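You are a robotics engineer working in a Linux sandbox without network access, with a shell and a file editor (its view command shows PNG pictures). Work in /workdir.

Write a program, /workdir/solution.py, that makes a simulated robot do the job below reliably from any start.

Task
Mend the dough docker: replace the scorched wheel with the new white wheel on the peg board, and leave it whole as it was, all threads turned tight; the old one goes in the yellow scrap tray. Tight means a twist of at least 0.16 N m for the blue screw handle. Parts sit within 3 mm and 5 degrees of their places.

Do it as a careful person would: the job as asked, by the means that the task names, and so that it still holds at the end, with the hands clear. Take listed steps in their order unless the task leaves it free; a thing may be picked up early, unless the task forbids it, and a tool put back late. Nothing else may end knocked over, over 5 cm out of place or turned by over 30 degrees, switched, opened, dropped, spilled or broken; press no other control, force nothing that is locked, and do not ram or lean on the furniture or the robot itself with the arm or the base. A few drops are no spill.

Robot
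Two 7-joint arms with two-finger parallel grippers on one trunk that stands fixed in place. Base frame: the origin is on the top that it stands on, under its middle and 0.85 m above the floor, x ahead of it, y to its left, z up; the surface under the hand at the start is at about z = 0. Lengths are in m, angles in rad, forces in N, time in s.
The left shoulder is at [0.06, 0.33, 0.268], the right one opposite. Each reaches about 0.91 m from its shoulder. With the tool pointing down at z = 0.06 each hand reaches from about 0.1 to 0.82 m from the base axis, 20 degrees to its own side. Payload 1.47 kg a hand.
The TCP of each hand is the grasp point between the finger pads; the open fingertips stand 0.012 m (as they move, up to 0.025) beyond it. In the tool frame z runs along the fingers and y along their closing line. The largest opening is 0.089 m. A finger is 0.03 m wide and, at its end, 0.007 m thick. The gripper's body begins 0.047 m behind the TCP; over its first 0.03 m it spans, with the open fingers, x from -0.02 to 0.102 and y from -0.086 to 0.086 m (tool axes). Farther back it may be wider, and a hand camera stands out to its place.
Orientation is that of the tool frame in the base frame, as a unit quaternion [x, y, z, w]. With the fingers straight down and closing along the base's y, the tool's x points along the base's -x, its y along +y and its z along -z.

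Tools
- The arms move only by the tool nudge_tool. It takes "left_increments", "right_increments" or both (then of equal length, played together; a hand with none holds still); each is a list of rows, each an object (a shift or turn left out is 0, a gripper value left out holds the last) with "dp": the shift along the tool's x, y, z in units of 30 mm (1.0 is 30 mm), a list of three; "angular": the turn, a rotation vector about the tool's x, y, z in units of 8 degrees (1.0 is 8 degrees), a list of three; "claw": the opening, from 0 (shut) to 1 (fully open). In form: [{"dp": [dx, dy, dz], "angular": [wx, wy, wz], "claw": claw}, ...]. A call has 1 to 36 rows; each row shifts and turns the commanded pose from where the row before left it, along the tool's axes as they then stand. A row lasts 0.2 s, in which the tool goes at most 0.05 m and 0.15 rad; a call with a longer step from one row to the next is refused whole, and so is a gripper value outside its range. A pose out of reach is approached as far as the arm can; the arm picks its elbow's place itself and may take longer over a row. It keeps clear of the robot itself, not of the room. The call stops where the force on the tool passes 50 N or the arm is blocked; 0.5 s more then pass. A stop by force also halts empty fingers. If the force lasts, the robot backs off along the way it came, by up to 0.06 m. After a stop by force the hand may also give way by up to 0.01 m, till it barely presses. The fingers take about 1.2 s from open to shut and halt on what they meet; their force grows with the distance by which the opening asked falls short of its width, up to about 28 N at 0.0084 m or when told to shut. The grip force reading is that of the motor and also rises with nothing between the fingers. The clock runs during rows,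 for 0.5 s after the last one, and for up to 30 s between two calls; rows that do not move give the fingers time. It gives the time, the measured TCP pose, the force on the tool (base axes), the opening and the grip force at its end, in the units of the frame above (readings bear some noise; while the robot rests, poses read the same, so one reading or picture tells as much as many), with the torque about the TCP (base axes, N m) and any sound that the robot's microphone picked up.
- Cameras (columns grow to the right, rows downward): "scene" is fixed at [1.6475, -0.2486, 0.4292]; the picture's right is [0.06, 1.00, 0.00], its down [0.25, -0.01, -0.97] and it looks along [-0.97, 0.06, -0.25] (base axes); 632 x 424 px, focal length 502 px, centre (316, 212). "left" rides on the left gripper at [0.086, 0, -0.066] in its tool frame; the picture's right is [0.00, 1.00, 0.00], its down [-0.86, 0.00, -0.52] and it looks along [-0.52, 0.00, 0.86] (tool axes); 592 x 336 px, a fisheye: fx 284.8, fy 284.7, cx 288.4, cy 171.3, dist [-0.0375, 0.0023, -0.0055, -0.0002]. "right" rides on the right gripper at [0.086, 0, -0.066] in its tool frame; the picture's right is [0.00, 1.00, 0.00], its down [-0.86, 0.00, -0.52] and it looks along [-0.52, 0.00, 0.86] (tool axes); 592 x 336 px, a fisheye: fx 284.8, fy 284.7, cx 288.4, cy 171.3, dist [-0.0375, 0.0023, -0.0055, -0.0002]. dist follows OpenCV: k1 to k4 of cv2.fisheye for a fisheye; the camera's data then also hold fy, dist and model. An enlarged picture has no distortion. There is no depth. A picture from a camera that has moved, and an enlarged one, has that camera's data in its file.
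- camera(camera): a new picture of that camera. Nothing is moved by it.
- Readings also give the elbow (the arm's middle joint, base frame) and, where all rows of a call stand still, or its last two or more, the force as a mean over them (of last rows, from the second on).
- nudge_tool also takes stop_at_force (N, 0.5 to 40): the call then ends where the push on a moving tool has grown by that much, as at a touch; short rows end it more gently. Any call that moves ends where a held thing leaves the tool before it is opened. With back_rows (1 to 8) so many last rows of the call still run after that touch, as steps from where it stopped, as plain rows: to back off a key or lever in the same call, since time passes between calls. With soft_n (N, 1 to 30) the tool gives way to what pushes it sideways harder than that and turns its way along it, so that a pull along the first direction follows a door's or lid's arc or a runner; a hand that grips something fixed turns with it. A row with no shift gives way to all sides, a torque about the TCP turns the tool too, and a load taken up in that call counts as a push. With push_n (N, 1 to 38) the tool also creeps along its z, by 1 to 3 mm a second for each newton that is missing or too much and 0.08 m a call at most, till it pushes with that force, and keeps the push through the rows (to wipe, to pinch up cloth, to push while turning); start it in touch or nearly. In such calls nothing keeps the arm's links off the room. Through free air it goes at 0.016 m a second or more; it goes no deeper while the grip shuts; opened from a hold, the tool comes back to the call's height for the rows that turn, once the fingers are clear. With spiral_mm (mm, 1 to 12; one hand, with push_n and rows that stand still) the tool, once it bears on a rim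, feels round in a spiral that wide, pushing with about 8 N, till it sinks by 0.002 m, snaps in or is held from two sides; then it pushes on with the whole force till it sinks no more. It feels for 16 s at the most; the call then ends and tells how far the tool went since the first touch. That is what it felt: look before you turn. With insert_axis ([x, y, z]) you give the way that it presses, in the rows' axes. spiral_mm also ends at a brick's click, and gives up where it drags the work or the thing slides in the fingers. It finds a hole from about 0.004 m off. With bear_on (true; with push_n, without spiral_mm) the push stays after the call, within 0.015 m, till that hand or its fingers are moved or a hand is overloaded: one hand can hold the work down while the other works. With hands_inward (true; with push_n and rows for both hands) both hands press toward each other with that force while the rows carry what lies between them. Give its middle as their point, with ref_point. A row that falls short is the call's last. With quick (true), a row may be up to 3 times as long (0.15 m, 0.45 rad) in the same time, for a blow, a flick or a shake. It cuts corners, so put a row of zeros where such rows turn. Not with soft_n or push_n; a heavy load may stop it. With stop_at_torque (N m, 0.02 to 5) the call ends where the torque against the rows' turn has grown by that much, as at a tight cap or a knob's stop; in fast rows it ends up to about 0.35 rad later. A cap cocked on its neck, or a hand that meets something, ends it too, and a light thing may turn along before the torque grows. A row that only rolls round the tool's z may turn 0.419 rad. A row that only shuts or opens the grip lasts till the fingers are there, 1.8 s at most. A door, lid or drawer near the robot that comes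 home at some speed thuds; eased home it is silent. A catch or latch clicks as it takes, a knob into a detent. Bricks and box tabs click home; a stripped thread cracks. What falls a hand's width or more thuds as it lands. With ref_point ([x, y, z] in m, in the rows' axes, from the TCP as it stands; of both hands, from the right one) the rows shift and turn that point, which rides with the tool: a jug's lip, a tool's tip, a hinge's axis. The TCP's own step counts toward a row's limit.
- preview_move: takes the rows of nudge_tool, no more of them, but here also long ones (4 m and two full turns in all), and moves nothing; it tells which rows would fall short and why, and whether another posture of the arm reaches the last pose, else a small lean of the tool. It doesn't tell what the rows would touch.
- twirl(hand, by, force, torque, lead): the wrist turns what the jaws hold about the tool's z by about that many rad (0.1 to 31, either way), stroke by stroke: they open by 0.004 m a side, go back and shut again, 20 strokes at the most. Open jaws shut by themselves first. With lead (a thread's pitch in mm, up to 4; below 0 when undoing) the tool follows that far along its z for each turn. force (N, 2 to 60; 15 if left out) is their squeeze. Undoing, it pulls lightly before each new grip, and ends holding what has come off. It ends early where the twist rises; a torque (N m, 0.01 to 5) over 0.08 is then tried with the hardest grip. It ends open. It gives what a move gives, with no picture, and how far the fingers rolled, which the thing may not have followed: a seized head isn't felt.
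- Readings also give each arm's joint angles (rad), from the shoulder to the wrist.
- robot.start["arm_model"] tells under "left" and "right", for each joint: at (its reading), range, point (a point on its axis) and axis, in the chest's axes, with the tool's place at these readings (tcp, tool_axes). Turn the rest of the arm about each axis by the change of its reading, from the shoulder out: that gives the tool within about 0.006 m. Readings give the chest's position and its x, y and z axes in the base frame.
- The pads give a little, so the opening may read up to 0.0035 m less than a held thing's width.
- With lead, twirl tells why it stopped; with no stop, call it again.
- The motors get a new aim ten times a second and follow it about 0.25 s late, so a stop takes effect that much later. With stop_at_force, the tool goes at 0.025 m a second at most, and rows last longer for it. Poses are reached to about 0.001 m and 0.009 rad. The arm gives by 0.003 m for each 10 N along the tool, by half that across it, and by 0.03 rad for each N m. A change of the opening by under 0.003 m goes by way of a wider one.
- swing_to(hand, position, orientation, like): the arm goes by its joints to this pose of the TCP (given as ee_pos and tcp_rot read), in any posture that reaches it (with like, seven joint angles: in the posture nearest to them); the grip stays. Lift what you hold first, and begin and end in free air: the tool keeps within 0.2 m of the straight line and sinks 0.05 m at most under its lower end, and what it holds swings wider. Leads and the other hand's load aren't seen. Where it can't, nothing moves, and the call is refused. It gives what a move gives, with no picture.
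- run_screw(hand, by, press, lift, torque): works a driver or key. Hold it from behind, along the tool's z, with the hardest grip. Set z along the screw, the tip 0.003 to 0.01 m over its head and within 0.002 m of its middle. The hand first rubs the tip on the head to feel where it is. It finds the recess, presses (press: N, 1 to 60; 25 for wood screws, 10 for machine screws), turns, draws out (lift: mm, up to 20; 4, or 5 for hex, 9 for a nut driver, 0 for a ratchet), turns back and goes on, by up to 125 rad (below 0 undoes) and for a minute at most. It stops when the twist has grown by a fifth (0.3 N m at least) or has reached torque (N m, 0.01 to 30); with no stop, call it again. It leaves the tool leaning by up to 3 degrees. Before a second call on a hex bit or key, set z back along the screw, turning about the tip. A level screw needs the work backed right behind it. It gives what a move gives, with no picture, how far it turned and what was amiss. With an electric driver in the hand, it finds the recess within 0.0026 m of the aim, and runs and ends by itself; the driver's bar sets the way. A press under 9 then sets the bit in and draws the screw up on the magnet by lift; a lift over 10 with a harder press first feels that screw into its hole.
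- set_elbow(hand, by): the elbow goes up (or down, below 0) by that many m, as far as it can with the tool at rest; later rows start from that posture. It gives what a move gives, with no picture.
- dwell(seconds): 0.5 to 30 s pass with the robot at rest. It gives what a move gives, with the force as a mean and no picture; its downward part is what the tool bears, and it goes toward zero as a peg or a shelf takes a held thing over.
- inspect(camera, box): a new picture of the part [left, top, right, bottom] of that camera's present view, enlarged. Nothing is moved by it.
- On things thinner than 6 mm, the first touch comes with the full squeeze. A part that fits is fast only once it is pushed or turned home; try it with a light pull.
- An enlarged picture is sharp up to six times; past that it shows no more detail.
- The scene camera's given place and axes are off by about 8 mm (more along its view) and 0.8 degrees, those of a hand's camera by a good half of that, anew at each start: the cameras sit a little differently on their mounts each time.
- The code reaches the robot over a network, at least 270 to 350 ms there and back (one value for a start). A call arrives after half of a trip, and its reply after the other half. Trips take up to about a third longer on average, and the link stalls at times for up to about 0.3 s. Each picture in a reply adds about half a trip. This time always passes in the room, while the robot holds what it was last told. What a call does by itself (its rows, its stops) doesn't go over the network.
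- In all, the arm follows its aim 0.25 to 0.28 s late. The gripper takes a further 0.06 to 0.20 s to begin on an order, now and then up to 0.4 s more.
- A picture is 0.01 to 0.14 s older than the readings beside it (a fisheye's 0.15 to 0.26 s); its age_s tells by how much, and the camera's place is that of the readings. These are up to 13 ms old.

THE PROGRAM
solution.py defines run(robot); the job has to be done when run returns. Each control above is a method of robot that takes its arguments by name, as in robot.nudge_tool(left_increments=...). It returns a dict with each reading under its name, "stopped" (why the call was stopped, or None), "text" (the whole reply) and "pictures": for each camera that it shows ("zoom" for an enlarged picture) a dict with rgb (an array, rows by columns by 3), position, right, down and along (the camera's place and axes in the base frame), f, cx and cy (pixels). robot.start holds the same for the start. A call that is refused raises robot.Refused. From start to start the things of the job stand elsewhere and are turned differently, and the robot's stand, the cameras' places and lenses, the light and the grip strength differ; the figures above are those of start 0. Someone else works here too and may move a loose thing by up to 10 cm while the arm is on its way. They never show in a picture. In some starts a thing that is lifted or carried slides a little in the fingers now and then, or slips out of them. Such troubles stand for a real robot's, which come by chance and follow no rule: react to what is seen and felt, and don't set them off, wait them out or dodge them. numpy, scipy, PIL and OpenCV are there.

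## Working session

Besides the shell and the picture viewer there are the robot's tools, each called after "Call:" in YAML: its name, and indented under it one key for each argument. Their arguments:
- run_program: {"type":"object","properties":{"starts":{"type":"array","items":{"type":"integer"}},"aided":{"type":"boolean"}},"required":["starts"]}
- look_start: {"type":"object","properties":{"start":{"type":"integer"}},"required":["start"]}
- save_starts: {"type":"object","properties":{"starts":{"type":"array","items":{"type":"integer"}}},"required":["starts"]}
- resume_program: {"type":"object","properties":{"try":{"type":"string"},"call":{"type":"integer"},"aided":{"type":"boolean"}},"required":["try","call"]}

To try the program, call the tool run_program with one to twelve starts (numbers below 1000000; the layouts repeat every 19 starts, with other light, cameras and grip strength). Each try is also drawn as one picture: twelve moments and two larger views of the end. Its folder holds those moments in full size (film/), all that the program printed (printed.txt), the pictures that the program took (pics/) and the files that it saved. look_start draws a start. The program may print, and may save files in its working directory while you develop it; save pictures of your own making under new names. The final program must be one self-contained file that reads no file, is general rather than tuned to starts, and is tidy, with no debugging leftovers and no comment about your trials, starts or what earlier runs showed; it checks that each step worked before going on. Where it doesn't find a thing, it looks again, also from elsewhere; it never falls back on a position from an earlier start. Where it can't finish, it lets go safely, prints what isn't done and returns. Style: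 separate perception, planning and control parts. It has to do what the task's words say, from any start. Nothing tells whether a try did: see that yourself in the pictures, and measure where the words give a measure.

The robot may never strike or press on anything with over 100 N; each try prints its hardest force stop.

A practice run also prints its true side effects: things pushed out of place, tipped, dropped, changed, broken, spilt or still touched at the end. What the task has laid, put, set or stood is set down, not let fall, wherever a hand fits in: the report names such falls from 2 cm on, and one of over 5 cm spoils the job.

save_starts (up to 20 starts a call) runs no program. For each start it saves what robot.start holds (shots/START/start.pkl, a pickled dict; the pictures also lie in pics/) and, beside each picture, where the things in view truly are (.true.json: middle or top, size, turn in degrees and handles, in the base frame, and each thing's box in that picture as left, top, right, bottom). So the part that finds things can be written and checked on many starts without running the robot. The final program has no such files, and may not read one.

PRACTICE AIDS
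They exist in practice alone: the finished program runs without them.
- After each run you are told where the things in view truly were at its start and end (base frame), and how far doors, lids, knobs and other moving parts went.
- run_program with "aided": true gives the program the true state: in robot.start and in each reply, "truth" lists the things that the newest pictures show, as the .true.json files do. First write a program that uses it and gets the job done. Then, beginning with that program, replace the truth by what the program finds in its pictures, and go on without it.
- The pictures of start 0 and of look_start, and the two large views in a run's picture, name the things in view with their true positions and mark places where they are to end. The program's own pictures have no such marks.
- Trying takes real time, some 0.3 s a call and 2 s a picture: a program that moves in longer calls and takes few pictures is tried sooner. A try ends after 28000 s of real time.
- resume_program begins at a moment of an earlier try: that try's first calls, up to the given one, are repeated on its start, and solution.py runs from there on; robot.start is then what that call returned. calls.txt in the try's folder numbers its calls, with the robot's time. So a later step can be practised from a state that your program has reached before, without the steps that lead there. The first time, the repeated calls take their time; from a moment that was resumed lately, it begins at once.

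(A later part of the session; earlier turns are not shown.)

```bash
cd /workdir; cat dev/src/a_model.py dev/src/b_perception.py
```

```text
"""Mend the dough docker: swap its scorched wheel for the new one on the peg board.

The file has five parts: the model of the things, perception, planning, control, and the job that joins them.
Lengths are in m, angles in rad, forces in N; places are in the robot's base frame unless said otherwise.
"""
import itertools
import math
from collections import namedtuple
from dataclasses import dataclass, field, replace

import cv2
import numpy as np
from scipy import ndimage
from scipy.spatial.transform import Rotation

# ======================================================================================================================
# Model: geometry, the docker's parts and the hand
# ======================================================================================================================

DEG = math.pi / 180
TURN = 2 * math.pi
UP = np.array([0.0, 0.0, 1.0])


class Failure(Exception):
    """The job cannot go on."""


class Trouble(Exception):
    """A step has not worked, but may on another try."""


class Lost(Trouble):
    """A part is not in the hand, or not where it was thought to be."""


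def rotation(vector):
    return Rotation.from_rotvec(vector).as_matrix()


def wrap(angle, period=TURN):
    return (angle + period / 2) % period - period / 2


def unit(vectors):
    return vectors / (np.linalg.norm(vectors, axis=-1, keepdims=True) + 1e-12)


def heading(vector):
    return math.atan2(vector[1], vector[0])


def level_distance(a, b):
    return np.linalg.norm(np.asarray(a)[..., :2] - np.asarray(b)[..., :2], axis=-1)


def at_height(point, z):
    return np.array([point[0], point[1], z])


def circle(radius, z, count):
    angles = np.arange(count) * TURN / count
    return np.column_stack([radius * np.cos(angles), radius * np.sin(angles), np.full(count, z)])


def square_grid(half, step):
    ticks = np.arange(-round(half / step), round(half / step) + 1) * step
    return np.array([[x, y, 0.0] for x in ticks for y in ticks])


class Pose:
    """A rigid frame: its origin p and its axes, the columns of R."""

    def __init__(self, p, R):
        self.p, self.R = np.array(p, float), R

    @staticmethod
    def upright(p, yaw=0.0):
        return Pose(p, rotation(yaw * UP))

    @staticmethod
    def on_side(p, axis_heading):
        return Pose(p, rotation(axis_heading * UP) @ rotation([0, TURN / 4, 0]) @ rotation(TURN / 4 * UP))

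    def __matmul__(self, other):
        return Pose(self.apply(other.p), self.R @ other.R)

    def apply(self, points):
        return points @ self.R.T + self.p

    def local(self, points):
        return (points - self.p) @ self.R

    def inverse(self):
        return Pose(-self.p @ self.R, self.R.T)

    def nudged(self, change, axes):
        """The frame shifted by change[:3] and turned about its origin by change[3:], both along the given axes."""
        return Pose(self.p + axes @ change[:3], rotation(axes @ change[3:]) @ self.R)

    @property
    def yaw(self):
        return heading(self.R[:, 0])

    @property
    def tilt(self):
        return math.acos(min(1.0, abs(self.R[2, 2])))


Colour = namedtuple('Colour', 'hue spread palest deepest')
GREY = Colour(0, 180, 0.0, 0.27)
RED = Colour(3, 14, 0.28, 1.0)
BROWN = Colour(28, 11, 0.4, 1.0)
YELLOW = Colour(46, 10, 0.6, 1.0)
BLUE = Colour(218, 22, 0.34, 1.0)
SPIKES = 12
SPIKE_ROOT, SPIKE_END = 0.003, 0.0014
TRAY_BEND, TRAY_SLOPE = 0.012, 0.007


@dataclass(frozen=True)
class Shape:
    """A kind of thing. Its frame lies in its middle, with z along its bore."""
    name: str
    radius: float
    height: float
    bore: float = 0.0
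    chamfer: float = 0.001
    sides: int = 36
    spike_tip: float = 0.0
    colour: tuple = GREY
    length: float = 0.0

    @property
    def period(self):
        """The turn about its axis after which it looks the same; 0 for a round thing."""
        if self.length:
            return TURN / 2
        return TURN / SPIKES if self.spike_tip else TURN / self.sides if self.sides < 12 else 0.0

    @property
    def reach(self):
        return max(self.radius, self.spike_tip, math.hypot(self.radius, self.length / 2))

    @property
    def width(self):
        """What the jaws measure across it."""
        return 2 * self.reach * math.cos(self.period / 2)

    @property
    def corners(self):
        """The corners of its convex body, spikes left out."""
        top, edge = self.height / 2, self.chamfer
        if self.length:
            bends = itertools.product(*[(TRAY_BEND - v, v - TRAY_BEND) for v in (self.length / 2, self.radius)], [0])
            return np.vstack([circle(r, z, 16) + bend for bend in bends
                              for r, z in ((TRAY_BEND, top - edge), (TRAY_BEND - TRAY_SLOPE, -top))])
        profile = [(self.radius - edge, top), (self.radius, top - edge)]
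        return np.vstack([circle(r, sign * z, self.sides) for r, z in profile for sign in (1, -1)])


HANDLE = Shape('handle', radius=0.015, height=0.074, sides=6, colour=BLUE)
COLLAR = Shape('collar', radius=0.017, height=0.012, bore=0.0056)
SPACER = Shape('spacer', radius=0.013, height=0.012, bore=0.0056, colour=RED)
WHEEL = Shape('white wheel', radius=0.020, height=0.0138, bore=0.0056, chamfer=0.0013, spike_tip=0.028)
SCORCHED = replace(WHEEL, name='scorched wheel', colour=BROWN)
TRAY = Shape('scrap tray', radius=0.05, length=0.12, height=0.025, colour=YELLOW)

# The docker stands upright in its holder. The stack is listed from the top, as far down as the fingers reach.
HANDLE_HEIGHT = 0.2665
SHOULDER, STUD_TOP = 0.2295, 0.243
STACK = ((COLLAR, 0.221), (WHEEL, 0.2081), (SPACER, 0.1952), (WHEEL, 0.1823))
THREAD_PITCH = 0.00125
THREAD_TURNS = 6
PEG_HEIGHT = 0.027
TRAY_FLOOR = 0.004


@dataclass(eq=False)
class Part:
    """A part of the docker: where it was last seen or put, and its seat on the spindle."""
    shape: Shape
    pose: Pose
    seat: Pose = None
    loose: bool = False
    spikes: np.ndarray = field(default_factory=lambda: np.arange(SPIKES))

    @property
    def name(self):
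        return self.shape.name

    @property
    def fallen(self):
        return self.pose.tilt > 60 * DEG

    def come_to_rest(self, floor):
        """Takes the pose that it falls into when it is let go on a level surface."""
        if self.fallen:
            self.pose = Pose.on_side(at_height(self.pose.p, floor + self.shape.width / 2), heading(self.pose.R[:, 2]))
        else:
            self.pose = Pose.upright(at_height(self.pose.p, floor + self.shape.height / 2), self.pose.yaw)


@dataclass(frozen=True, eq=False)
class Stance:
    """A pose of the tool with a level closing line. At pitch 0 it points down; more pitch lowers the camera's side."""
    p: np.ndarray
    yaw: float
    pitch: float = 0.0

    @staticmethod
    def of(pose):
        return Stance(pose.p, wrap(heading(pose.R[:, 1]) - TURN / 4), math.atan2(-pose.R[2, 0], -pose.R[2, 2]))

    @staticmethod
    def holding(point, in_tool, yaw, pitch=0.0):
        """The stance that brings a point of the tool's frame to the given point."""
        return Stance(point - Stance(point, yaw, pitch).pose.R @ in_tool, yaw, pitch)

    @property
    def pose(self):
        return Pose(self.p, rotation(self.yaw * UP) @ rotation([0, math.pi - self.pitch, 0]))

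    def raised(self, by):
        return Stance(self.p + by * UP, self.yaw, self.pitch)

    def toward(self, other, share):
        return Stance(self.p + share * (other.p - self.p), self.yaw + share * (other.yaw - self.yaw),
                      self.pitch + share * (other.pitch - self.pitch))


WIDEST = 0.089
PAD = 0.015


def fingertip(opening):
    """How far the fingertips stand beyond the TCP: they swing on links as they close."""
    return math.sqrt(0.055 ** 2 - (opening / 2 - 0.009) ** 2) - 0.03


def box_points(*sides):
    return np.array(list(itertools.product(*[np.linspace(a, b, 2 + int((b - a) / 0.025)) for a, b in sides])))


def finger_points(opening):
    tip, inside = fingertip(opening), opening / 2
    steps = ((tip - 0.016, tip, 0.008), (tip - 0.034, tip - 0.016, 0.016), (-0.075, tip - 0.04, 0.041))
    finger = np.vstack([box_points((-PAD, PAD), (inside, inside + thick), (back, front))
                        for back, front, thick in steps])
    return np.vstack([finger, finger * [1, -1, 1]])


GRIPPER_POINTS = np.vstack([box_points((-0.038, 0.038), (-0.055, 0.055), (-0.16, -0.075)),
                            box_points((-0.055, -0.038), (-0.02, 0.02), (-0.14, -0.09))])
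CAMERA_POINTS = np.vstack([box_points((0.07, 0.102), (-0.025, 0.025), (-0.077, -0.047)),
                           box_points((0.06, 0.112), (-0.025, 0.025), (-0.11, -0.08))])
BODY_POINTS = np.vstack([GRIPPER_POINTS, CAMERA_POINTS] + [circle(0.05, z, 12) for z in (-0.19, -0.24, -0.29)])


# ======================================================================================================================
# Perception: pictures in, poses out
# ======================================================================================================================

Sighting = namedtuple('Sighting', 'pose quality')
FAIR, CLEAR = 0.45, 0.6
MOUNT_SLACK = np.array([0.005] * 3 + [0.5 * DEG] * 3)


class Camera:
    """A lens at a given pose. The error is that of the given pose: three shifts and three turns in its own axes."""

    def __init__(self, picture, error, given=None):
        self.lens = picture
        self.size = np.array(np.shape(picture['rgb'])[1::-1])
        axes = np.column_stack([picture[k] for k in ('right', 'down', 'along')])
        self.given = given or Pose(picture['position'], axes)
        self.correct(error)

    def correct(self, error):
        self.error = error
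        self.camera = self.given.nudged(error, self.given.R)

    def pixels(self, points):
        lens = self.lens
        x, y, z = np.moveaxis(self.camera.local(points), -1, 0)
        if lens.get('model') == 'fisheye':
            off_axis = np.hypot(x, y) + 1e-12
            angle = np.minimum(np.arctan2(off_axis, z), 1.35)
            scale = angle * np.polyval([*lens['dist'][::-1], 1.0], angle ** 2) / off_axis
        else:
            scale = 1 / np.maximum(z, 1e-6)
        return np.stack([lens['cx'] + lens['f'] * x * scale, lens['cy'] + lens.get('fy', lens['f']) * y * scale], -1)

    def shows(self, points, margin=3):
        uv = self.pixels(points)
        ahead = unit(self.camera.local(points))[..., 2] > math.cos(62 * DEG)
        return ahead & np.all((uv > margin) & (uv < self.size - margin), axis=-1)

    def density(self, point):
        """Pixels to the metre at that point."""
        across = unit(np.cross(point - self.camera.p, self.camera.R[:, 1]))
        return np.linalg.norm(self.pixels(point + 0.001 * across) - self.pixels(point)) / 0.001

    def box_round(self, shape, pose, margin):
        """A square of the picture that holds the thing and a margin round it."""
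        uv = self.pixels(pose.apply(np.vstack([shape.corners, circle(shape.reach, 0.0, 12)])))
        half = int(np.clip(np.ptp(uv, axis=0).max() / 2 + margin * self.density(pose.p), 30, self.size.min() // 2))
        middle = np.clip((uv.min(0) + uv.max(0)) / 2, half, self.size - half).astype(int)
        return [int(v) for v in (*(middle - half), *(middle + half))]


class View(Camera):
    """A picture with its camera."""

    def __init__(self, picture, error):
        super().__init__(picture, error)
        self.rgb = np.asarray(picture['rgb'], np.float32)
        self._smooth, self._grain = {}, {}

    def smooth(self, sigma):
        sigma = round(max(0.6, sigma), 1)
        if sigma not in self._smooth:
            self._smooth[sigma] = cv2.GaussianBlur(self.rgb, (0, 0), sigma)
        return self._smooth[sigma]

    def colours(self, points):
        return sample(self.smooth(1.0), self.pixels(points))

    def grain(self, sigma):
        """Edge strength from 0 to 1 with the doubled angle of the edge's normal, as one complex picture."""
        sigma = round(max(0.6, sigma) * 2) / 2
        if sigma not in self._grain:
            image = self.smooth(sigma)
            slope = (np.gradient(image, axis=1) + 1j * np.gradient(image, axis=0)) * max(1.0, sigma)
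            self._grain[sigma] = (slope ** 2).mean(2) / ((abs(slope) ** 2).mean(2) + faint(image.mean(2)) ** 2)
        return self._grain[sigma]


def faint(brightness):
    """The slope, in grey levels a pixel, below which a change is grain or shading and no edge."""
    return 1.2 + 0.012 * brightness


def sample(image, uv):
    where = [uv[..., 1], uv[..., 0]]
    return np.stack([ndimage.map_coordinates(image[..., k], where, order=1, mode='nearest') for k in range(3)], -1)


def has_colour(rgb, colour):
    hsv = cv2.cvtColor(np.float32(rgb).reshape(-1, 1, 3), cv2.COLOR_RGB2HSV).reshape(np.shape(rgb))
    return ((abs(wrap(hsv[..., 0] - colour.hue, 360)) <= colour.spread) & (hsv[..., 1] >= colour.palest)
            & (hsv[..., 1] <= colour.deepest) & (hsv[..., 2] > 14))


def strung(corners, spacing):
    """Evenly spaced points on a closed polygon, and its direction at each."""
    loop = np.vstack([corners, corners[:1]])
    sides = np.diff(loop, axis=0)
    marks = np.concatenate([[0], np.cumsum(np.linalg.norm(sides, axis=1))])
    along = np.arange(spacing / 2, marks[-1], spacing)
    side = np.searchsorted(marks, along) - 1
    directions = unit(sides[side])
    return loop[side] + directions * (along - marks[side])[:, None], directions


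def contour(corners, eye):
    """Those corners of a convex body that bound it as seen from the eye, in order."""
    along = unit(corners.mean(0) - eye)
    across = unit(np.cross(along, np.eye(3)[np.argmin(abs(along))]))
    rays = corners - eye
    flat = rays @ np.column_stack([across, np.cross(along, across)]) / (rays @ along)[:, None]
    return corners[cv2.convexHull(np.float32(flat), returnPoints=False).ravel()]


def behind_hub(shape, points, eye):
    probes = points[:, None] + unit(eye - points)[:, None] * np.linspace(0.001, 0.03, 20)[:, None]
    inside = (np.hypot(probes[..., 0], probes[..., 1]) < shape.radius) & (abs(probes[..., 2]) < shape.height / 2)
    return inside.any(1)


def spike_edges(shape, eye):
    """Points on the flanks of a wheel's spikes that the hub doesn't hide, their directions and their spike's number."""
    outward = circle(1.0, 0.0, SPIKES)
    aside = unit(np.cross(outward, eye - outward * shape.radius))
    root = np.array([outward * shape.radius + sign * SPIKE_ROOT * aside for sign in (1, -1)])
    end = np.array([outward * shape.spike_tip + sign * SPIKE_END * aside for sign in (1, -1)])
    shares = np.linspace(0.25, 0.85, 4)[:, None, None, None]
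    points = root + shares * (end - root)
    directions = np.broadcast_to(unit(end - root), points.shape).reshape(-1, 3)
    numbers = np.broadcast_to(np.arange(SPIKES), points.shape[:-1]).ravel()
    seen = ~behind_hub(shape, points.reshape(-1, 3), eye)
    return points.reshape(-1, 3)[seen], directions[seen], numbers[seen]


def outline(shape, eye, fine):
< truncated lines 396-409 >
...s, below, 1), (shape.bore, below, -1)]
        for radius, z, side in rims:
            points, directions = strung(circle(radius, z, 36), spacing)
            seen = side * (points[:, :2] @ eye[:2]) > 0
            edges.append((points[seen], directions[seen]))
    return np.vstack([e[0] for e in edges]), np.vstack([e[1] for e in edges])


def skin(shape, eye):
    """Points of a thing that show its own colour to the eye, in its frame."""
    if shape.bore and abs(eye[2]) > 0.4 * np.linalg.norm(eye):
        return circle((shape.radius + shape.bore) / 2, math.copysign(shape.height / 2, eye[2]), 12)
    return 0.6 * strung(contour(shape.corners, eye), shape.reach / 2)[0]


def traced(view, pose, points, directions):
    """Where edge points of a thing lie in the picture, and the edge's normal there."""
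    uv = view.pixels(pose.apply(points))
    along = unit(view.pixels(pose.apply(points + 1e-4 * directions)) - uv)
    return uv, along @ np.array([[0.0, 1.0], [-1.0, 0.0]])


def agreement(view, uv, normals, sigma):
    """For each point, from -1 to 1: has the picture an edge there that runs the right way?"""
    grain = view.grain(sigma)
    column, row = (np.clip(np.rint(uv[..., k]).astype(int), 0, grain.shape[1 - k] - 1) for k in (0, 1))
    return (grain[row, column] * (normals[:, 0] - 1j * normals[:, 1]) ** 2).real


def best_shift(view, shape, pose, shifts, step):
    """Slides the thing's outline over the picture; gives the best of the shifted poses that has the right colour."""
    eye = pose.local(view.camera.p)
    offsets = (view.pixels(pose.p + shifts) - view.pixels(pose.p))[:, None]
    coloured = has_colour(sample(view.smooth(1.0), view.pixels(pose.apply(skin(shape, eye))) + offsets), shape.colour)
    likely = np.flatnonzero((coloured.mean(1) > 0.5) & view.shows(pose.p + shifts))
    if not len(likely):
        return Sighting(pose, 0.0)
    uv, normals = traced(view, pose, *outline(shape, eye, fine=False))
    scores = agreement(view, uv + offsets[likely], normals, 0.5 * step * view.density(pose.p)).mean(1)
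    return Sighting(Pose(pose.p + shifts[likely[scores.argmax()]], pose.R), scores.max())


def edge_matches(view, shape, pose, reach):
    """Seeks each outline point's edge along its normal, within reach; gives points, normals and the edges' pixels."""
    density = view.density(pose.p)
    points, directions = outline(shape, pose.local(view.camera.p), fine=density > 4000)
    uv, normals = traced(view, pose, points, directions)
    span, sigma = max(1.5, reach * density), max(0.7, 0.00012 * density)
    steps = np.arange(-math.ceil(span * 2) - 2, math.ceil(span * 2) + 3) / 2
    lines = uv[:, None] + normals[:, None] * steps[:, None]
    aside = normals[:, None, ::-1] * [1, -1] * max(1.0, 0.0004 * density)
    profiles = np.mean([sample(view.smooth(sigma), lines + k * aside) for k in (-1, 0, 1)], axis=0)
    slopes = np.sqrt((np.gradient(profiles, 0.5, axis=1) ** 2).mean(2))
    before, here, after = slopes[:, :-2], slopes[:, 1:-1], slopes[:, 2:]
    peaks = (here >= before) & (here > after) & (here > faint(profiles.mean((1, 2)))[:, None])
    merit = peaks * np.sqrt(here) * np.exp(-(steps[1:-1] / span) ** 2)
    best = (np.arange(len(points)), merit.argmax(1))
    found = (merit[best] > 0) & view.shows(pose.apply(points))
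    bend = np.minimum(before[best] - 2 * here[best] + after[best], -1e-6)
    offsets = steps[1:-1][best[1]] + 0.25 * (before[best] - after[best]) / bend
    return points[found], normals[found], (uv + normals * offsets[:, None])[found]


def align(views, shape, start, slack, axes=np.eye(3), calibrate=False, starts=None):
    """Fits a thing's outline to the edges in the views.

    The slack tells how far the pose may stray from the start: three shifts and three turns along the axes. With
    calibrate, the error of the views' camera is fitted too, and starts tell where each view seems to show the thing.
    """
    spread = np.concatenate([slack, MOUNT_SLACK * calibrate])
    free = np.flatnonzero(spread)
    state, first_error = np.zeros(12), views[0].error

    def posed(values):
        if calibrate:
            for view in views:
                view.correct(first_error + values[6:] * spread[6:])
        return start.nudged(values[:6] * spread[:6], axes)

    def misses(values):
        pose = posed(values)
        return np.concatenate([((view.pixels(pose.apply(points)) - edges) * normals).sum(1) / density
                               for view, density, (points, normals, edges) in zip(views, densities, matches)])

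    densities = [view.density(start.p) for view in views]
    fineness = max(0.00012, 0.35 / min(densities))
    for reach in (0.0015, 0.0015, 0.001, 0.0007, 0.0005, 0.0004):
        seen = starts or [posed(state)] * len(views)
        matches = [edge_matches(view, shape, pose, reach) for view, pose in zip(views, seen)]
        for sweep in range(3):
            miss = misses(state)
            slopes = np.column_stack([(misses(state + 1e-4 * np.eye(12)[k]) - miss) / 1e-4 for k in free])
            tolerance = 0.01 if starts and sweep < 2 else max(fineness, reach / 3)
            weights = 0.2 / (fineness ** 2 * (1 + (miss / tolerance) ** 2) ** 2)
            state[free] -= np.linalg.solve(slopes.T @ (slopes * weights[:, None]) + np.eye(len(free)),
                                           slopes.T @ (miss * weights) + state[free])
        starts = None
    pose = posed(state)
    return Sighting(pose, min(likeness(view, shape, pose) for view in views))


def likeness(view, shape, pose):
    """How well the picture shows the thing's outline in that pose: 1 at best, about 0 by chance."""
    uv, normals = traced(view, pose, *outline(shape, pose.local(view.camera.p), fine=False))
    return float(agreement(view, uv, normals, 0.0003 * view.density(pose.p)).mean())


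def sightings(view, shape, guesses, half, slack, axes=np.eye(3), count=3):
    """Seeks a thing up to half from each guess, in the plane of the first two axes; gives the best finds first."""
    step = min(0.0025, max(0.001, shape.reach / 25, 1.3 / view.density(guesses[0].p)))
    tile = min(half, 0.02)
    shifts = square_grid(tile, step) @ axes.T
    rough = []
    for offset in square_grid(half - tile, 2 * tile) @ axes.T:
        probes = guesses[0].p + offset + square_grid(tile + shape.reach, 0.004) @ axes.T
        if half == tile or worth_a_look(view, shape, probes):
            rough += [best_shift(view, shape, Pose(guess.p + offset, guess.R), shifts, step) for guess in guesses]
    rough = sorted((found for found in rough if found.quality > 0.15), key=lambda found: -found.quality)
    chosen = []
    for found in rough:
        if len(chosen) < 2 * count and sum(np.linalg.norm(found.pose.p - c.pose.p) < 0.02 for c in chosen) < 2:
            chosen.append(found)
    return sorted((align([view], shape, found.pose, slack, axes) for found in chosen), key=lambda f: -f.quality)


def worth_a_look(view, shape, probes):
    probes = probes[view.shows(probes)]
    column, row = np.rint(view.pixels(probes)).astype(int).T
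    return (len(probes) > 0 and np.count_nonzero(abs(view.grain(1.0)[row, column]) > 0.6) > 3
            and np.count_nonzero(has_colour(view.smooth(1.0)[row, column], shape.colour)) > 6)


def upright_guesses(shape, point):
    count = max(1, round(shape.period / max(0.1, 0.0035 / shape.reach)))
    return [Pose.upright(point, shape.period * k / count) for k in range(count)]


def fallen_guesses(shape, point):
    """The poses of a ring that stands on its rim, or of the handle on its side, on the table at that point."""
    count = round(math.pi * max(shape.height / 2, shape.reach) / 0.0035)
    return [Pose.on_side(at_height(point, shape.width / 2), math.pi * k / count) for k in range(count)]


def shows_hole(view, shape, pose):
    """Has the face that a thing turns to the camera a hole in its middle?"""
    face = math.copysign(shape.height / 2, pose.local(view.camera.p)[2])
    middle, around = (view.colours(pose.apply(circle(r, face, 12))).sum(1) for r in (0.002, 0.0095))
    return abs(np.log((np.median(middle) + 5) / (np.median(around) + 5))) > 0.2


def flipped(pose):
    return Pose(pose.p, pose.R @ rotation([math.pi, 0, 0]))


def best_of(found, otherwise):
    return found[0] if found else Sighting(otherwise, 0.0)


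def see_upright(view, shape, point, half, height_slack=0.002):
    """Things of that shape that stand or lie flat about as high as the point and up to half from it."""
    slack = [0.004, 0.004, height_slack, 0, 0, 0.1 * bool(shape.period)]
    return sightings(view, shape, upright_guesses(shape, point), half, slack)


def see_fallen(view, shape, point, half):
    return sightings(view, shape, fallen_guesses(shape, point), half, [0.004, 0.004, 0.002, 0, 0, 0.1])


def see_on_spindle(view, shape, axis, low, high):
    """The thing on the upright axis, between two heights."""
    heights = np.arange(low, high + 0.001, 0.002)
    guesses = [guess for z in heights for guess in upright_guesses(shape, at_height(axis, z))]
    found = sightings(view, shape, guesses, 0.002, [0.001, 0.001, 0.002, 0, 0, 0.1 * bool(shape.period)])
    return best_of(found, guesses[0])


def see_again(view, part, half, axis):
    """A part close to where it was, in that one of its like poses which is nearest to the old one."""
    shape, old = part.shape, part.pose
    if part.fallen:
        new, quality = best_of(see_fallen(view, shape, old.p, half), old)
        return Sighting(new if new.R[:, 2] @ old.R[:, 2] >= 0 else flipped(new), quality)
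    if part.loose:
        new, quality = best_of(see_upright(view, shape, old.p, half, 0.0007), old)
    else:
        new, quality = see_on_spindle(view, shape, axis, old.p[2] - 0.002, old.p[2] + 0.002)
    return Sighting(Pose.upright(new.p, old.yaw + wrap(new.yaw - old.yaw, shape.period or TURN)), quality)


def see_dropped(view, shape, point, half):
    """Things of that shape that lie or stand in any way on the table, or on a peg; the best finds first."""
    heights = [shape.height / 2] + [PEG_HEIGHT] * (shape is WHEEL)
    found = see_fallen(view, shape, point, half)
    for height in heights:
        found += see_upright(view, shape, at_height(point, height), half)
    return sorted(found, key=lambda sighting: -sighting.quality)


def see_near(view, shape, pose, half=0.004, depth=0.003):
    """The thing close to a pose, or a sighting of no quality."""
    sight = unit(pose.p - view.camera.p)
    across = unit(np.cross(sight, view.camera.R[:, 1]))
    axes = np.column_stack([across, np.cross(sight, across), sight])
    turns = [rotation(pose.R[:, 2] * shape.period * k / 6) for k in (range(-3, 3) if shape.period else [0])]
    guesses = [Pose(pose.p + sight * d, turn @ pose.R) for turn in turns
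               for d in np.linspace(-depth, depth, 1 + 2 * round(depth / 0.003))]
    return best_of(sightings(view, shape, guesses, half, [0.003] * 3 + [0.03] * 3, axes, count=2), pose)


def see_in_hand(view, shape, tool, expected):
    """The pose, in the tool's frame, of a thing between the pads, where it can only slide and swing."""
    sight = unit(expected.p - tool.local(view.camera.p))
    axes = tool.R @ np.column_stack([np.cross([0, 1, 0], sight), [0, 1, 0], sight])
    pose, best = tool @ expected, Sighting(tool @ expected, 0.0)
    for slide, swing in ((0.003, 0), (0.012, 4)):
        guesses = [pose.nudged(np.array([0, 0, d, 0, k * 0.003 / shape.reach, 0]), axes)
                   for d in np.arange(-slide, slide + 0.001, 0.003) for k in np.arange(-swing, swing + 0.1, 0.5)]
        found = sightings(view, shape, guesses, slide, [0.003, 0.001, 0.003, 0.02, 0.05, 0.02], axes, count=2)
        best = max([best] + found, key=lambda sighting: sighting.quality)
        if best.quality > CLEAR:
            break
    return Sighting(tool.inverse() @ best.pose, best.quality)


def calibrated(views, shape, pose, slack):
    """Fits the error of the views' camera, and the thing's pose within the slack, from a rough pose."""
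    seen = [see_near(view, shape, pose, half=0.02, depth=0.021) for view in views]
    kept = [(view, found.pose) for view, found in zip(views, seen) if found.quality > FAIR]
    if len(kept) < 0.7 * len(views):
        return Sighting(pose, 0.0), views[0].error
    first = kept[0][1].yaw if slack[5] else pose.yaw
    starts = [Pose.upright(found.p, first + wrap(found.yaw - first, shape.period or TURN)) for _, found in kept]
    views = [view for view, _ in kept]
    return align(views, shape, Pose.upright(pose.p, first), slack, calibrate=True, starts=starts), views[0].error


def spikes_present(view, shape, pose):
    """The numbers of those spikes of a coloured wheel that are still there."""
    outward = circle(1.0, 0.0, SPIKES)
    tips = np.array([outward * r for r in np.linspace(shape.spike_tip - 0.003, shape.spike_tip - 0.001, 3)])
    coloured = has_colour(view.colours(pose.apply(tips)), shape.colour).mean(0) > 0.5
    return np.flatnonzero(coloured & ~behind_hub(shape, tips[1], pose.local(view.camera.p)))


def looks_bare(view, points):
    """Which of these points of the table the picture shows as plain steel."""
    sharp, soft = view.smooth(0.8).mean(2), view.smooth(2.5).mean(2)
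    plain = (abs(sharp - soft) < 2.5 + 0.02 * soft) & (soft > 30) & has_colour(view.smooth(1.0), GREY)
    bare = view.shows(points)
    column, row = np.rint(view.pixels(points[bare])).astype(int).T
    bare[bare.copy()] = ndimage.binary_erosion(plain)[row, column]
    return bare


def is_bare_below(view, place, tool):
    """Is the table bare round a place below the tool, as far as the fingers and their load let the camera see?"""
    patch = np.array(list(itertools.product(np.arange(-0.01, 0.036, 0.005), np.arange(-0.035, 0.036, 0.005), [0.0])))
    points = Pose.upright(place, heading(view.camera.p - tool.p + 0.05 * tool.R[:, 0])).apply(patch)
    return looks_bare(view, points)[view.shows(points)].mean() > 0.85


class TableMap:
    """Where the table top has been seen bare."""
    STEP = 0.005

    def __init__(self):
        x, y = np.meshgrid(np.arange(0.0, 0.9, self.STEP), np.arange(-0.6, 0.6, self.STEP), indexing='ij')
        self.points = np.stack([x, y, np.zeros_like(x)], -1)
        self.bare = np.zeros(x.shape, bool)

    def add(self, view):
        bare = looks_bare(view, self.points)
        patches, count = ndimage.label(ndimage.binary_erosion(bare, iterations=3))
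        if count:
            widest = patches == 1 + np.argmax(np.bincount(patches.ravel())[1:])
            self.bare |= ndimage.binary_dilation(widest, iterations=4) & bare

    def block(self, point, radius):
        self.bare &= level_distance(self.points, point) > radius

    def open_places(self):
        """Bare points, a centimetre apart, and how far each is from anything else."""
        room = ndimage.distance_transform_edt(self.bare)[::2, ::2] * self.STEP
        return self.points[::2, ::2][room > 0], room[room > 0]
```

```bash
cd /workdir; cat dev/src/c_planning.py; sed -n 135,156p dev/src/b_perception.py
```

```text
# ======================================================================================================================
# Planning: where a hand is to be, and which way it gets there
# ======================================================================================================================

Load = namedtuple('Load', 'part pose')
HOVER = 0.075
SWING_HEIGHT = 0.43
NEAR, FAR = 0.11, 0.4
ALL_ROUND = np.arange(24) * TURN / 24


class Linkage:
    """The joints of one arm."""

    def __init__(self, model, chest):
        self.at, self.limits = np.array(model['at']), np.array(model['range'])
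        self.points, self.axes = chest.apply(np.array(model['point'])), unit(np.array(model['axis']) @ chest.R.T)
        self.tool = chest @ Pose(model['tcp'], np.array(model['tool_axes']).T)
        self.shoulder = self.points[0]
        self.sense = math.copysign(1, -self.axes[0, 2])

    def forward(self, joints):
        """The tool's pose, and a point on each joint's axis with that axis."""
        moved, points, axes = Pose.upright([0, 0, 0]), [], []
        for point, axis, turn in zip(self.points, self.axes, rotation(self.axes * (joints - self.at)[:, None])):
            points.append(moved.apply(point))
            axes.append(moved.R @ axis)
            moved = moved @ Pose(point - turn @ point, turn)
        return moved @ self.tool, np.array(points), np.array(axes)

    def bearing(self, point):
        return heading(point - self.shoulder)

    def twist(self, stance):
        """The last joint's angle in that stance, with the elbow up."""
        return wrap(self.sense * (stance.yaw - self.bearing(stance.p)) + math.pi)

    def yaw_for(self, point, twist):
        return self.bearing(point) + self.sense * (twist - math.pi)

    def solve(self, stance):
        """The joint angles for a stance with the elbow up, or None where it is out of easy reach."""
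        goal, moving = stance.pose, [0, 1, 3, 4, 5, 6]
        joints = np.array([-self.sense * self.bearing(stance.p), 0.2, 0, 1.3, 0, 1.1, self.twist(stance)])
        for _ in range(25):
            tool, points, axes = self.forward(joints)
            miss = np.concatenate([goal.p - tool.p, 0.3 * Rotation.from_matrix(goal.R @ tool.R.T).as_rotvec()])
            if np.linalg.norm(miss) < 0.001:
                easy = self.margins(joints).min() > 0.1 and joints[3] > 0.72
                return joints if easy else None
            slopes = np.hstack([np.cross(axes, tool.p - points), 0.3 * axes])[moving]
            change = np.linalg.solve(slopes @ slopes.T + 1e-4 * np.eye(6), slopes @ miss)
            joints[moving] += change / max(1.0, abs(change).max() / 0.4)
        return None

    def margins(self, joints):
        return np.minimum(joints - self.limits[:, 0], self.limits[:, 1] - joints)

    def forearm(self, joints):
        elbow, wrist = self.forward(joints)[1][[3, 5]]
        return np.linspace(elbow, wrist, 8)


class Scene:
    """What is known to stand on the table."""

    def __init__(self, shoulders):
        self.table = TableMap()
        self.robot = [(0.0, 0.0, 0.06, 0.6)] + [(*shoulder[:2], 0.075, 0.33) for shoulder in shoulders]
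        self.docker = self.tray = self.board = None
        self.parts = []

    def posts(self, but=None):
        """Everything as upright cylinders: x, y, radius and top."""
        posts = list(self.robot)
        if self.docker is not None:
            tiers = [(0.057, 0.012), (0.036, 0.095), (0.029, 0.215), (0.017, STUD_TOP)]
            posts += [(*self.docker[:2], radius, top) for radius, top in tiers]
        if self.board is not None:
            posts += [(*self.board[:2], 0.052, 0.012), (*self.board[:2], 0.011, 0.032)]
        if self.tray is not None:
            rim = strung(contour(TRAY.corners, 10 * UP), 0.02)[0]
            posts += [(x, y, 0.004, TRAY.height) for x, y, _ in self.tray.apply(rim)]
        for part in self.parts:
            if part is not but and (part.loose or part.shape is HANDLE):
                corners = part.pose.apply(part.shape.corners)
                radius = max(part.shape.reach, level_distance(corners, part.pose.p).max())
                posts.append((*part.pose.p[:2], radius, corners[:, 2].max()))
        return np.array(posts)

    def on_docker(self, point):
        return self.docker is not None and level_distance(point, self.docker) < 0.025

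    def headroom(self, stance):
        """How far above a stance the hand, with what it holds, is clear to come and go."""
        return max(0.053, STUD_TOP + 0.046 - stance.p[2]) if self.on_docker(stance.p) else HOVER

    def in_tray(self, point):
        x, y, _ = self.tray.local(point)
        return abs(x) < TRAY.length / 2 and abs(y) < TRAY.radius


def gap(points, posts):
    """The least distance from the points to the posts; below 0 inside one."""
    aside = level_distance(points[:, None], posts[:, :2]) - posts[:, 2]
    above = points[:, None, 2] - posts[:, 3]
    outside = np.hypot(np.maximum(aside, 0), np.maximum(above, 0))
    return float(np.where(outside > 0, outside, np.maximum(aside, above)).min())


def load_points(load):
    shape = load.part.shape
    return load.pose.apply(np.vstack([shape.corners[::3], circle(shape.reach, 0.0, 12)]))


def lowest_point(stance, opening, load):
    return stance.pose.apply(np.vstack([finger_points(opening), load_points(load)]))[:, 2].min()


def grip_opening(part):
    """How wide the jaws are opened to pass over a part."""
    return 2 * part.shape.reach + 0.016


def firm_on_spikes(part, yaw):
    """Do jaws at that yaw meet a wheel's spikes equally far out on both sides, and opposite each other?"""
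    tips = circle(part.shape.spike_tip, 0.0, SPIKES)[part.spikes] @ rotation((part.pose.yaw - yaw) * UP).T
    spans = [tips[side * tips[:, 1] > part.shape.width / 2 - 0.001, 0] for side in (1, -1)]
    return all(map(len, spans)) and min(map(max, spans)) - max(map(min, spans)) > -0.001


def upright_grasps(part):
    """Stances with their costs: the handle by its flats near the top, a ring with the fingertips near its foot."""
    shape, pose = part.shape, part.pose
    if shape is HANDLE:
        point, depth, step = pose.p + (shape.height / 2 - 0.012) * UP, 0.0, shape.period
    else:
        point, depth, step = pose.p, fingertip(shape.width) + 0.002 - shape.height / 2, 15 * DEG
    pitches = [0, 15, -15, -30] if part.loose else [0] if shape is HANDLE else [0, 15]
    options = []
    for k, yaw in enumerate(pose.yaw + np.arange(0, TURN - 0.01, step)):
        awkward = 0.6 * (k % 2 == 0) + 3 * (not firm_on_spikes(part, yaw)) if shape.spike_tip else 0
        options += [(Stance.holding(point, [0, 0, depth], yaw, pitch * DEG), awkward + 5 * abs(pitch * DEG))
                    for pitch in pitches]
    return options


def fallen_grasps(part):
    """Stances with their costs; the cheap ones are those from which pitching the hand sets the part upright."""
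    shape, axis = part.shape, part.pose.R[:, 2]
    point = part.pose.p + axis * max(0, shape.height / 2 - 0.02)
    ways = [(way, pitch, abs(15 - pitch) / 30) for way in (axis, -axis) for pitch in (30, 15, 0, -15, -30, -45)]
    if shape is HANDLE:
        ways = [(-axis, 30, -4)] + [(way, pitch, abs(pitch) / 30) for way, pitch, _ in ways]
    options = []
    for way, pitch, cost in ways:
        room_below = (point[2] - 0.002 - PAD * abs(math.sin(pitch * DEG))) / math.cos(pitch * DEG)
        depth = fingertip(shape.width) - np.clip(room_below, 0.001, 0.009)
        options.append((Stance.holding(point, [0, 0, depth], heading(way), pitch * DEG), cost))
    return options


def level_pitch(load):
    """The pitch at which a held part is upright; of a ring's two faces either may be up."""
    x, _, z = -load.pose.R[:, 2]
    pitch = math.atan2(x, z)
    return pitch if load.part.shape is HANDLE else wrap(pitch + 35 * DEG, math.pi) - 35 * DEG


class Planner:
    """Chooses stances and routes for one arm."""

    def __init__(self, linkage, scene):
        self.linkage, self.scene = linkage, scene

    def choose(self, options, opening, twist, part=None):
        """The cheapest of the (stance, cost) options that is in reach and has room; or None.

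        The twist is that of the wrist now: less turning is better. The part is the one to be gripped or let go
        there, for which the hand has to come from above.
        """
        posts, fingers, ranked = self.scene.posts(but=part), finger_points(opening), []
        for stance, cost in options:
            turned = self.linkage.twist(stance)
            if abs(turned) > 145 * DEG:
                continue
            if not (part and self.scene.on_docker(stance.p)):
                body = stance.pose.apply(BODY_POINTS)
                body_room, finger_room = min(gap(body, posts), body[:, 2].min()), gap(stance.pose.apply(fingers), posts)
                if body_room < 0.006 or finger_room < -0.002:
                    continue
                cost += 40 * max(0, 0.03 - body_room) + 100 * max(0, 0.008 - finger_room)
            ranked.append((cost + 0.1 * abs(turned - twist) + 0.5 * max(0, abs(turned) - 2), stance))
        for _, stance in sorted(ranked, key=lambda option: option[0]):
            above = stance.raised(self.scene.headroom(stance) if part else 0.0)
            joints = self.linkage.solve(stance)
            if joints is not None and self.linkage.solve(above) is not None:
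                forearm = self.linkage.forearm(joints)
                if (min(gap(forearm, posts[len(self.scene.robot):]), forearm[:, 2].min()) > 0.065
                        and gap(above.pose.apply(np.vstack([BODY_POINTS, fingers])), posts) > 0.006):
                    return stance
        return None

    def outlook(self, point, distance, twist, avoid=None):
        """A stance from which the camera sees the point, about that far beyond the fingers; not near the yaw avoid."""
        liked = -20 * DEG if distance > NEAR else 0.0
        options = [(Stance.holding(point, [0.062 - 0.36 * far, 0, far], yaw, pitch),
                    2 * abs(pitch - liked) + 12 * (far - distance))
                   for yaw in np.arange(0, TURN, 30 * DEG) for pitch in np.array([-20, 0, 20, 35]) * DEG
                   for far in (distance, distance + 0.08) if avoid is None or abs(wrap(yaw - avoid)) > 80 * DEG]
        posts, fingers = self.scene.posts(), finger_points(WIDEST)
        options = [(stance, cost) for stance, cost in options if gap(stance.pose.apply(fingers), posts) > 0.03]
        return self.choose(options, WIDEST, twist)

    def grasp(self, part, twist):
        """A stance in which the jaws shut on the part as it is now; or None."""
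        options = fallen_grasps(part) if part.fallen else upright_grasps(part)
        return self.choose(options, grip_opening(part), twist, part)

    def setting(self, load, point, twist, yaws, pitches):
        """A stance that holds the load at the point, as nearly upright as the pitches allow; or None."""
        options = []
        for yaw, pitch in itertools.product(yaws, pitches):
            stance = Stance.holding(point, load.pose.p, yaw, pitch)
            sunk = max(0.0, -lowest_point(stance, load.part.shape.width, load))
            options.append((stance.raised(sunk), 5 * abs(pitch - level_pitch(load))))
        return self.choose(options, grip_opening(load.part), twist, load.part)

    def laying(self, load, floor, twist, yaws=ALL_ROUND):
        """A stance that sets the load down at a point of a surface; or None.

        A ring that is let go askew tips flat. A handle that can't be stood up is laid down for a better grip.
        """
        level, shape = level_pitch(load), load.part.shape
        pitches = {float(np.clip(level + slant * DEG, -62 * DEG, 40 * DEG)) for slant in (0, 8, 15, 25, 40, -15)}
        pitches = [pitch for pitch in pitches if abs(pitch - level) < (8 if shape is HANDLE else 50) * DEG]
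        if pitches:
            return self.setting(load, floor + shape.height / 2 * UP, twist, yaws, pitches)
        yaws = [self.linkage.yaw_for(floor, side * TURN / 4) for side in (1, -1)]
        return self.setting(load, floor + shape.width / 2 * UP, twist, yaws, [wrap(level + TURN / 4, math.pi)])

    def seating(self, load, twist):
        """A stance that holds the load in its seat, with its spikes or flats as they were; or None."""
        part, level = load.part, level_pitch(load)
        if abs(level) > (6 if part.shape is HANDLE else 25) * DEG:
            return None
        held_yaw = (Stance(np.zeros(3), 0.0, level).pose @ load.pose).yaw
        period = part.shape.period
        yaws = part.seat.yaw - held_yaw + np.arange(0, TURN - 0.01, period) if period else ALL_ROUND
        return self.setting(load, part.seat.p, twist, yaws, [level])

    def scrapping(self, load, twist):
        """A stance that sets the load in the tray, if it can be with the hand's body on the robot's side."""
        tray = self.scene.tray
        bearing, floor = self.linkage.bearing(tray.p), at_height(tray.p, TRAY_FLOOR)
        return (self.laying(load, floor, twist, [bearing + wrap(tray.yaw - bearing, math.pi)])
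                or self.laying(load, floor, twist))

    def parking(self, load, twist, taker):
        """A free place on the table for the load, within the reach of the taker's arm too."""
        scene, part = self.scene, load.part
        places, room = scene.table.open_places()
        tall = part.shape is HANDLE
        keep_off = [(scene.docker, 0.2 if tall else 0.15), (scene.board, 0.15 if tall else 0.11), (scene.tray.p, 0.14)]
        keep_off += [(post, 0.22) for post in scene.robot]
        keep_off += [(other.pose.p, 0.15 if tall or other.shape is HANDLE else 0.085)
                     for other in scene.parts if other.loose and other is not part]
        crowding = np.max([0.045 - room] + [least - level_distance(places, p) for p, least in keep_off], axis=0)
        stretch = level_distance(places, taker.shoulder) - 0.55
        costs = (level_distance(places, scene.docker) - 0.8 * np.minimum(room, 0.1) + 2 * np.maximum(0, stretch)
                 + 8 * np.maximum(0, crowding) + 100 * (room < 0.03))
        for _ in range(25):
            if len(costs) and costs.min() < 100:
                place = places[costs.argmin()]
                if self.laying(load, place, twist):
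                    return place
                costs[level_distance(places, place) < 0.04] = np.inf
        raise Failure(f'there is no free place for the {part.name}')

    def unwrapped(self, start, twist, goal):
        """The goal with the yaw that the wrist comes to without passing its end."""
        swing = wrap(self.linkage.bearing(goal.p) - self.linkage.bearing(start.p))
        rough = start.yaw + swing + self.linkage.sense * (self.linkage.twist(goal) - twist)
        return Stance(goal.p, rough + wrap(goal.yaw - rough), goal.pitch)

    def route(self, start, goal, opening, load):
        """The shortest way, as stances, that keeps the hand and its load off everything known."""
        posts = self.scene.posts(but=load and load.part)
        hand = np.vstack([BODY_POINTS, finger_points(opening)] + ([load_points(load)] if load else []))

        def room(stance):
            points = stance.pose.apply(hand)
            return min(gap(points, posts), points[:, 2].min())

        def narrowest(stances):
            legs = [(a, b, 1 + int(np.linalg.norm(b.p - a.p) / 0.02 + turn_between(a, b) / 0.2))
                    for a, b in zip(stances, stances[1:])]
            return min(room(a.toward(b, (k + 1) / count)) for a, b, count in legs for k in range(count))

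        def lifted(share, z):
            between = start.toward(goal, share)
            return between.raised(z - between.p[2])

        heights = [z for z in (start.p[2], goal.p[2], 0.16, 0.23, 0.3, 0.36, 0.42) if z >= min(start.p[2], goal.p[2])]
        routes = [[start, goal]] + [[start, lifted(up, z), lifted(down, z), goal]
                                    for z in heights for up in (0, 0.3, 0.5) for down in (1, 0.7, 0.5)]
        routes.sort(key=lambda stances: sum(np.linalg.norm(b.p - a.p) for a, b in zip(stances, stances[1:])))
        enough, best = min(0.03, room(start), room(goal)) - 0.002, (-1.0, None)
        for stances in routes:
            clear = narrowest(stances)
            if clear > best[0] and all(self.in_reach(stance) for stance in stances[1:-1]):
                best = (clear, stances)
                if clear >= enough:
                    break
        if best[0] < min(0.005, enough):
            raise Trouble('there is no free way for the hand')
        return best[1][1:]

    def in_reach(self, stance):
        """Can the arm reach the stance, leaving aside how the wrist is twisted?"""
        return any(self.linkage.solve(Stance(stance.p, stance.yaw + turn, stance.pitch)) is not None
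                   for turn in (0, 0.3, -0.3))

    def perch(self, point):
        """A stance high up and toward the point, where the arm can change its posture freely."""
        away = at_height(point - self.linkage.shoulder, 0.0)
        p = at_height(self.linkage.shoulder + unit(away) * np.clip(np.linalg.norm(away), 0.3, 0.53), SWING_HEIGHT)
        return Stance(p, self.linkage.yaw_for(p, -90 * DEG))

    def rest(self):
        """A stance beside the work, out of the other arm's way."""
        p = at_height(self.linkage.shoulder + [0.2, math.copysign(0.03, self.linkage.shoulder[1]), 0], SWING_HEIGHT)
        return Stance(p, self.linkage.yaw_for(p, -125 * DEG))


def turn_between(a, b):
    return math.hypot(b.yaw - a.yaw, b.pitch - a.pitch)
    return points.reshape(-1, 3)[seen], directions[seen], numbers[seen]


def outline(shape, eye, fine):
    """Points on the edges that a thing shows to the eye and their directions, all in the thing's frame."""
    spacing = 0.004 if shape.length else 0.0015
    face = math.copysign(shape.height / 2, eye[2])
    below = face - math.copysign(shape.chamfer, face)
    edges = [strung(contour(shape.corners, eye), spacing)]
    if shape.spike_tip:
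        points, directions = edges[0]
        near_face = points[:, 2] * face > 0
        edges = [(points[near_face], directions[near_face]), spike_edges(shape, eye)[:2]]
    if shape.bore and abs(eye[2] - face) > 0.25 * np.linalg.norm(eye):
        edges.append(strung(circle(shape.bore + shape.chamfer, face, 36), spacing))
        rims = [(shape.radius - shape.chamfer, face, 1)]
        if fine:
            rims += [(shape.radius, below, 1), (shape.bore, below, -1)]
        for radius, z, side in rims:
            points, directions = strung(circle(radius, z, 36), spacing)
            seen = side * (points[:, :2] @ eye[:2]) > 0
            edges.append((points[seen], directions[seen]))
```

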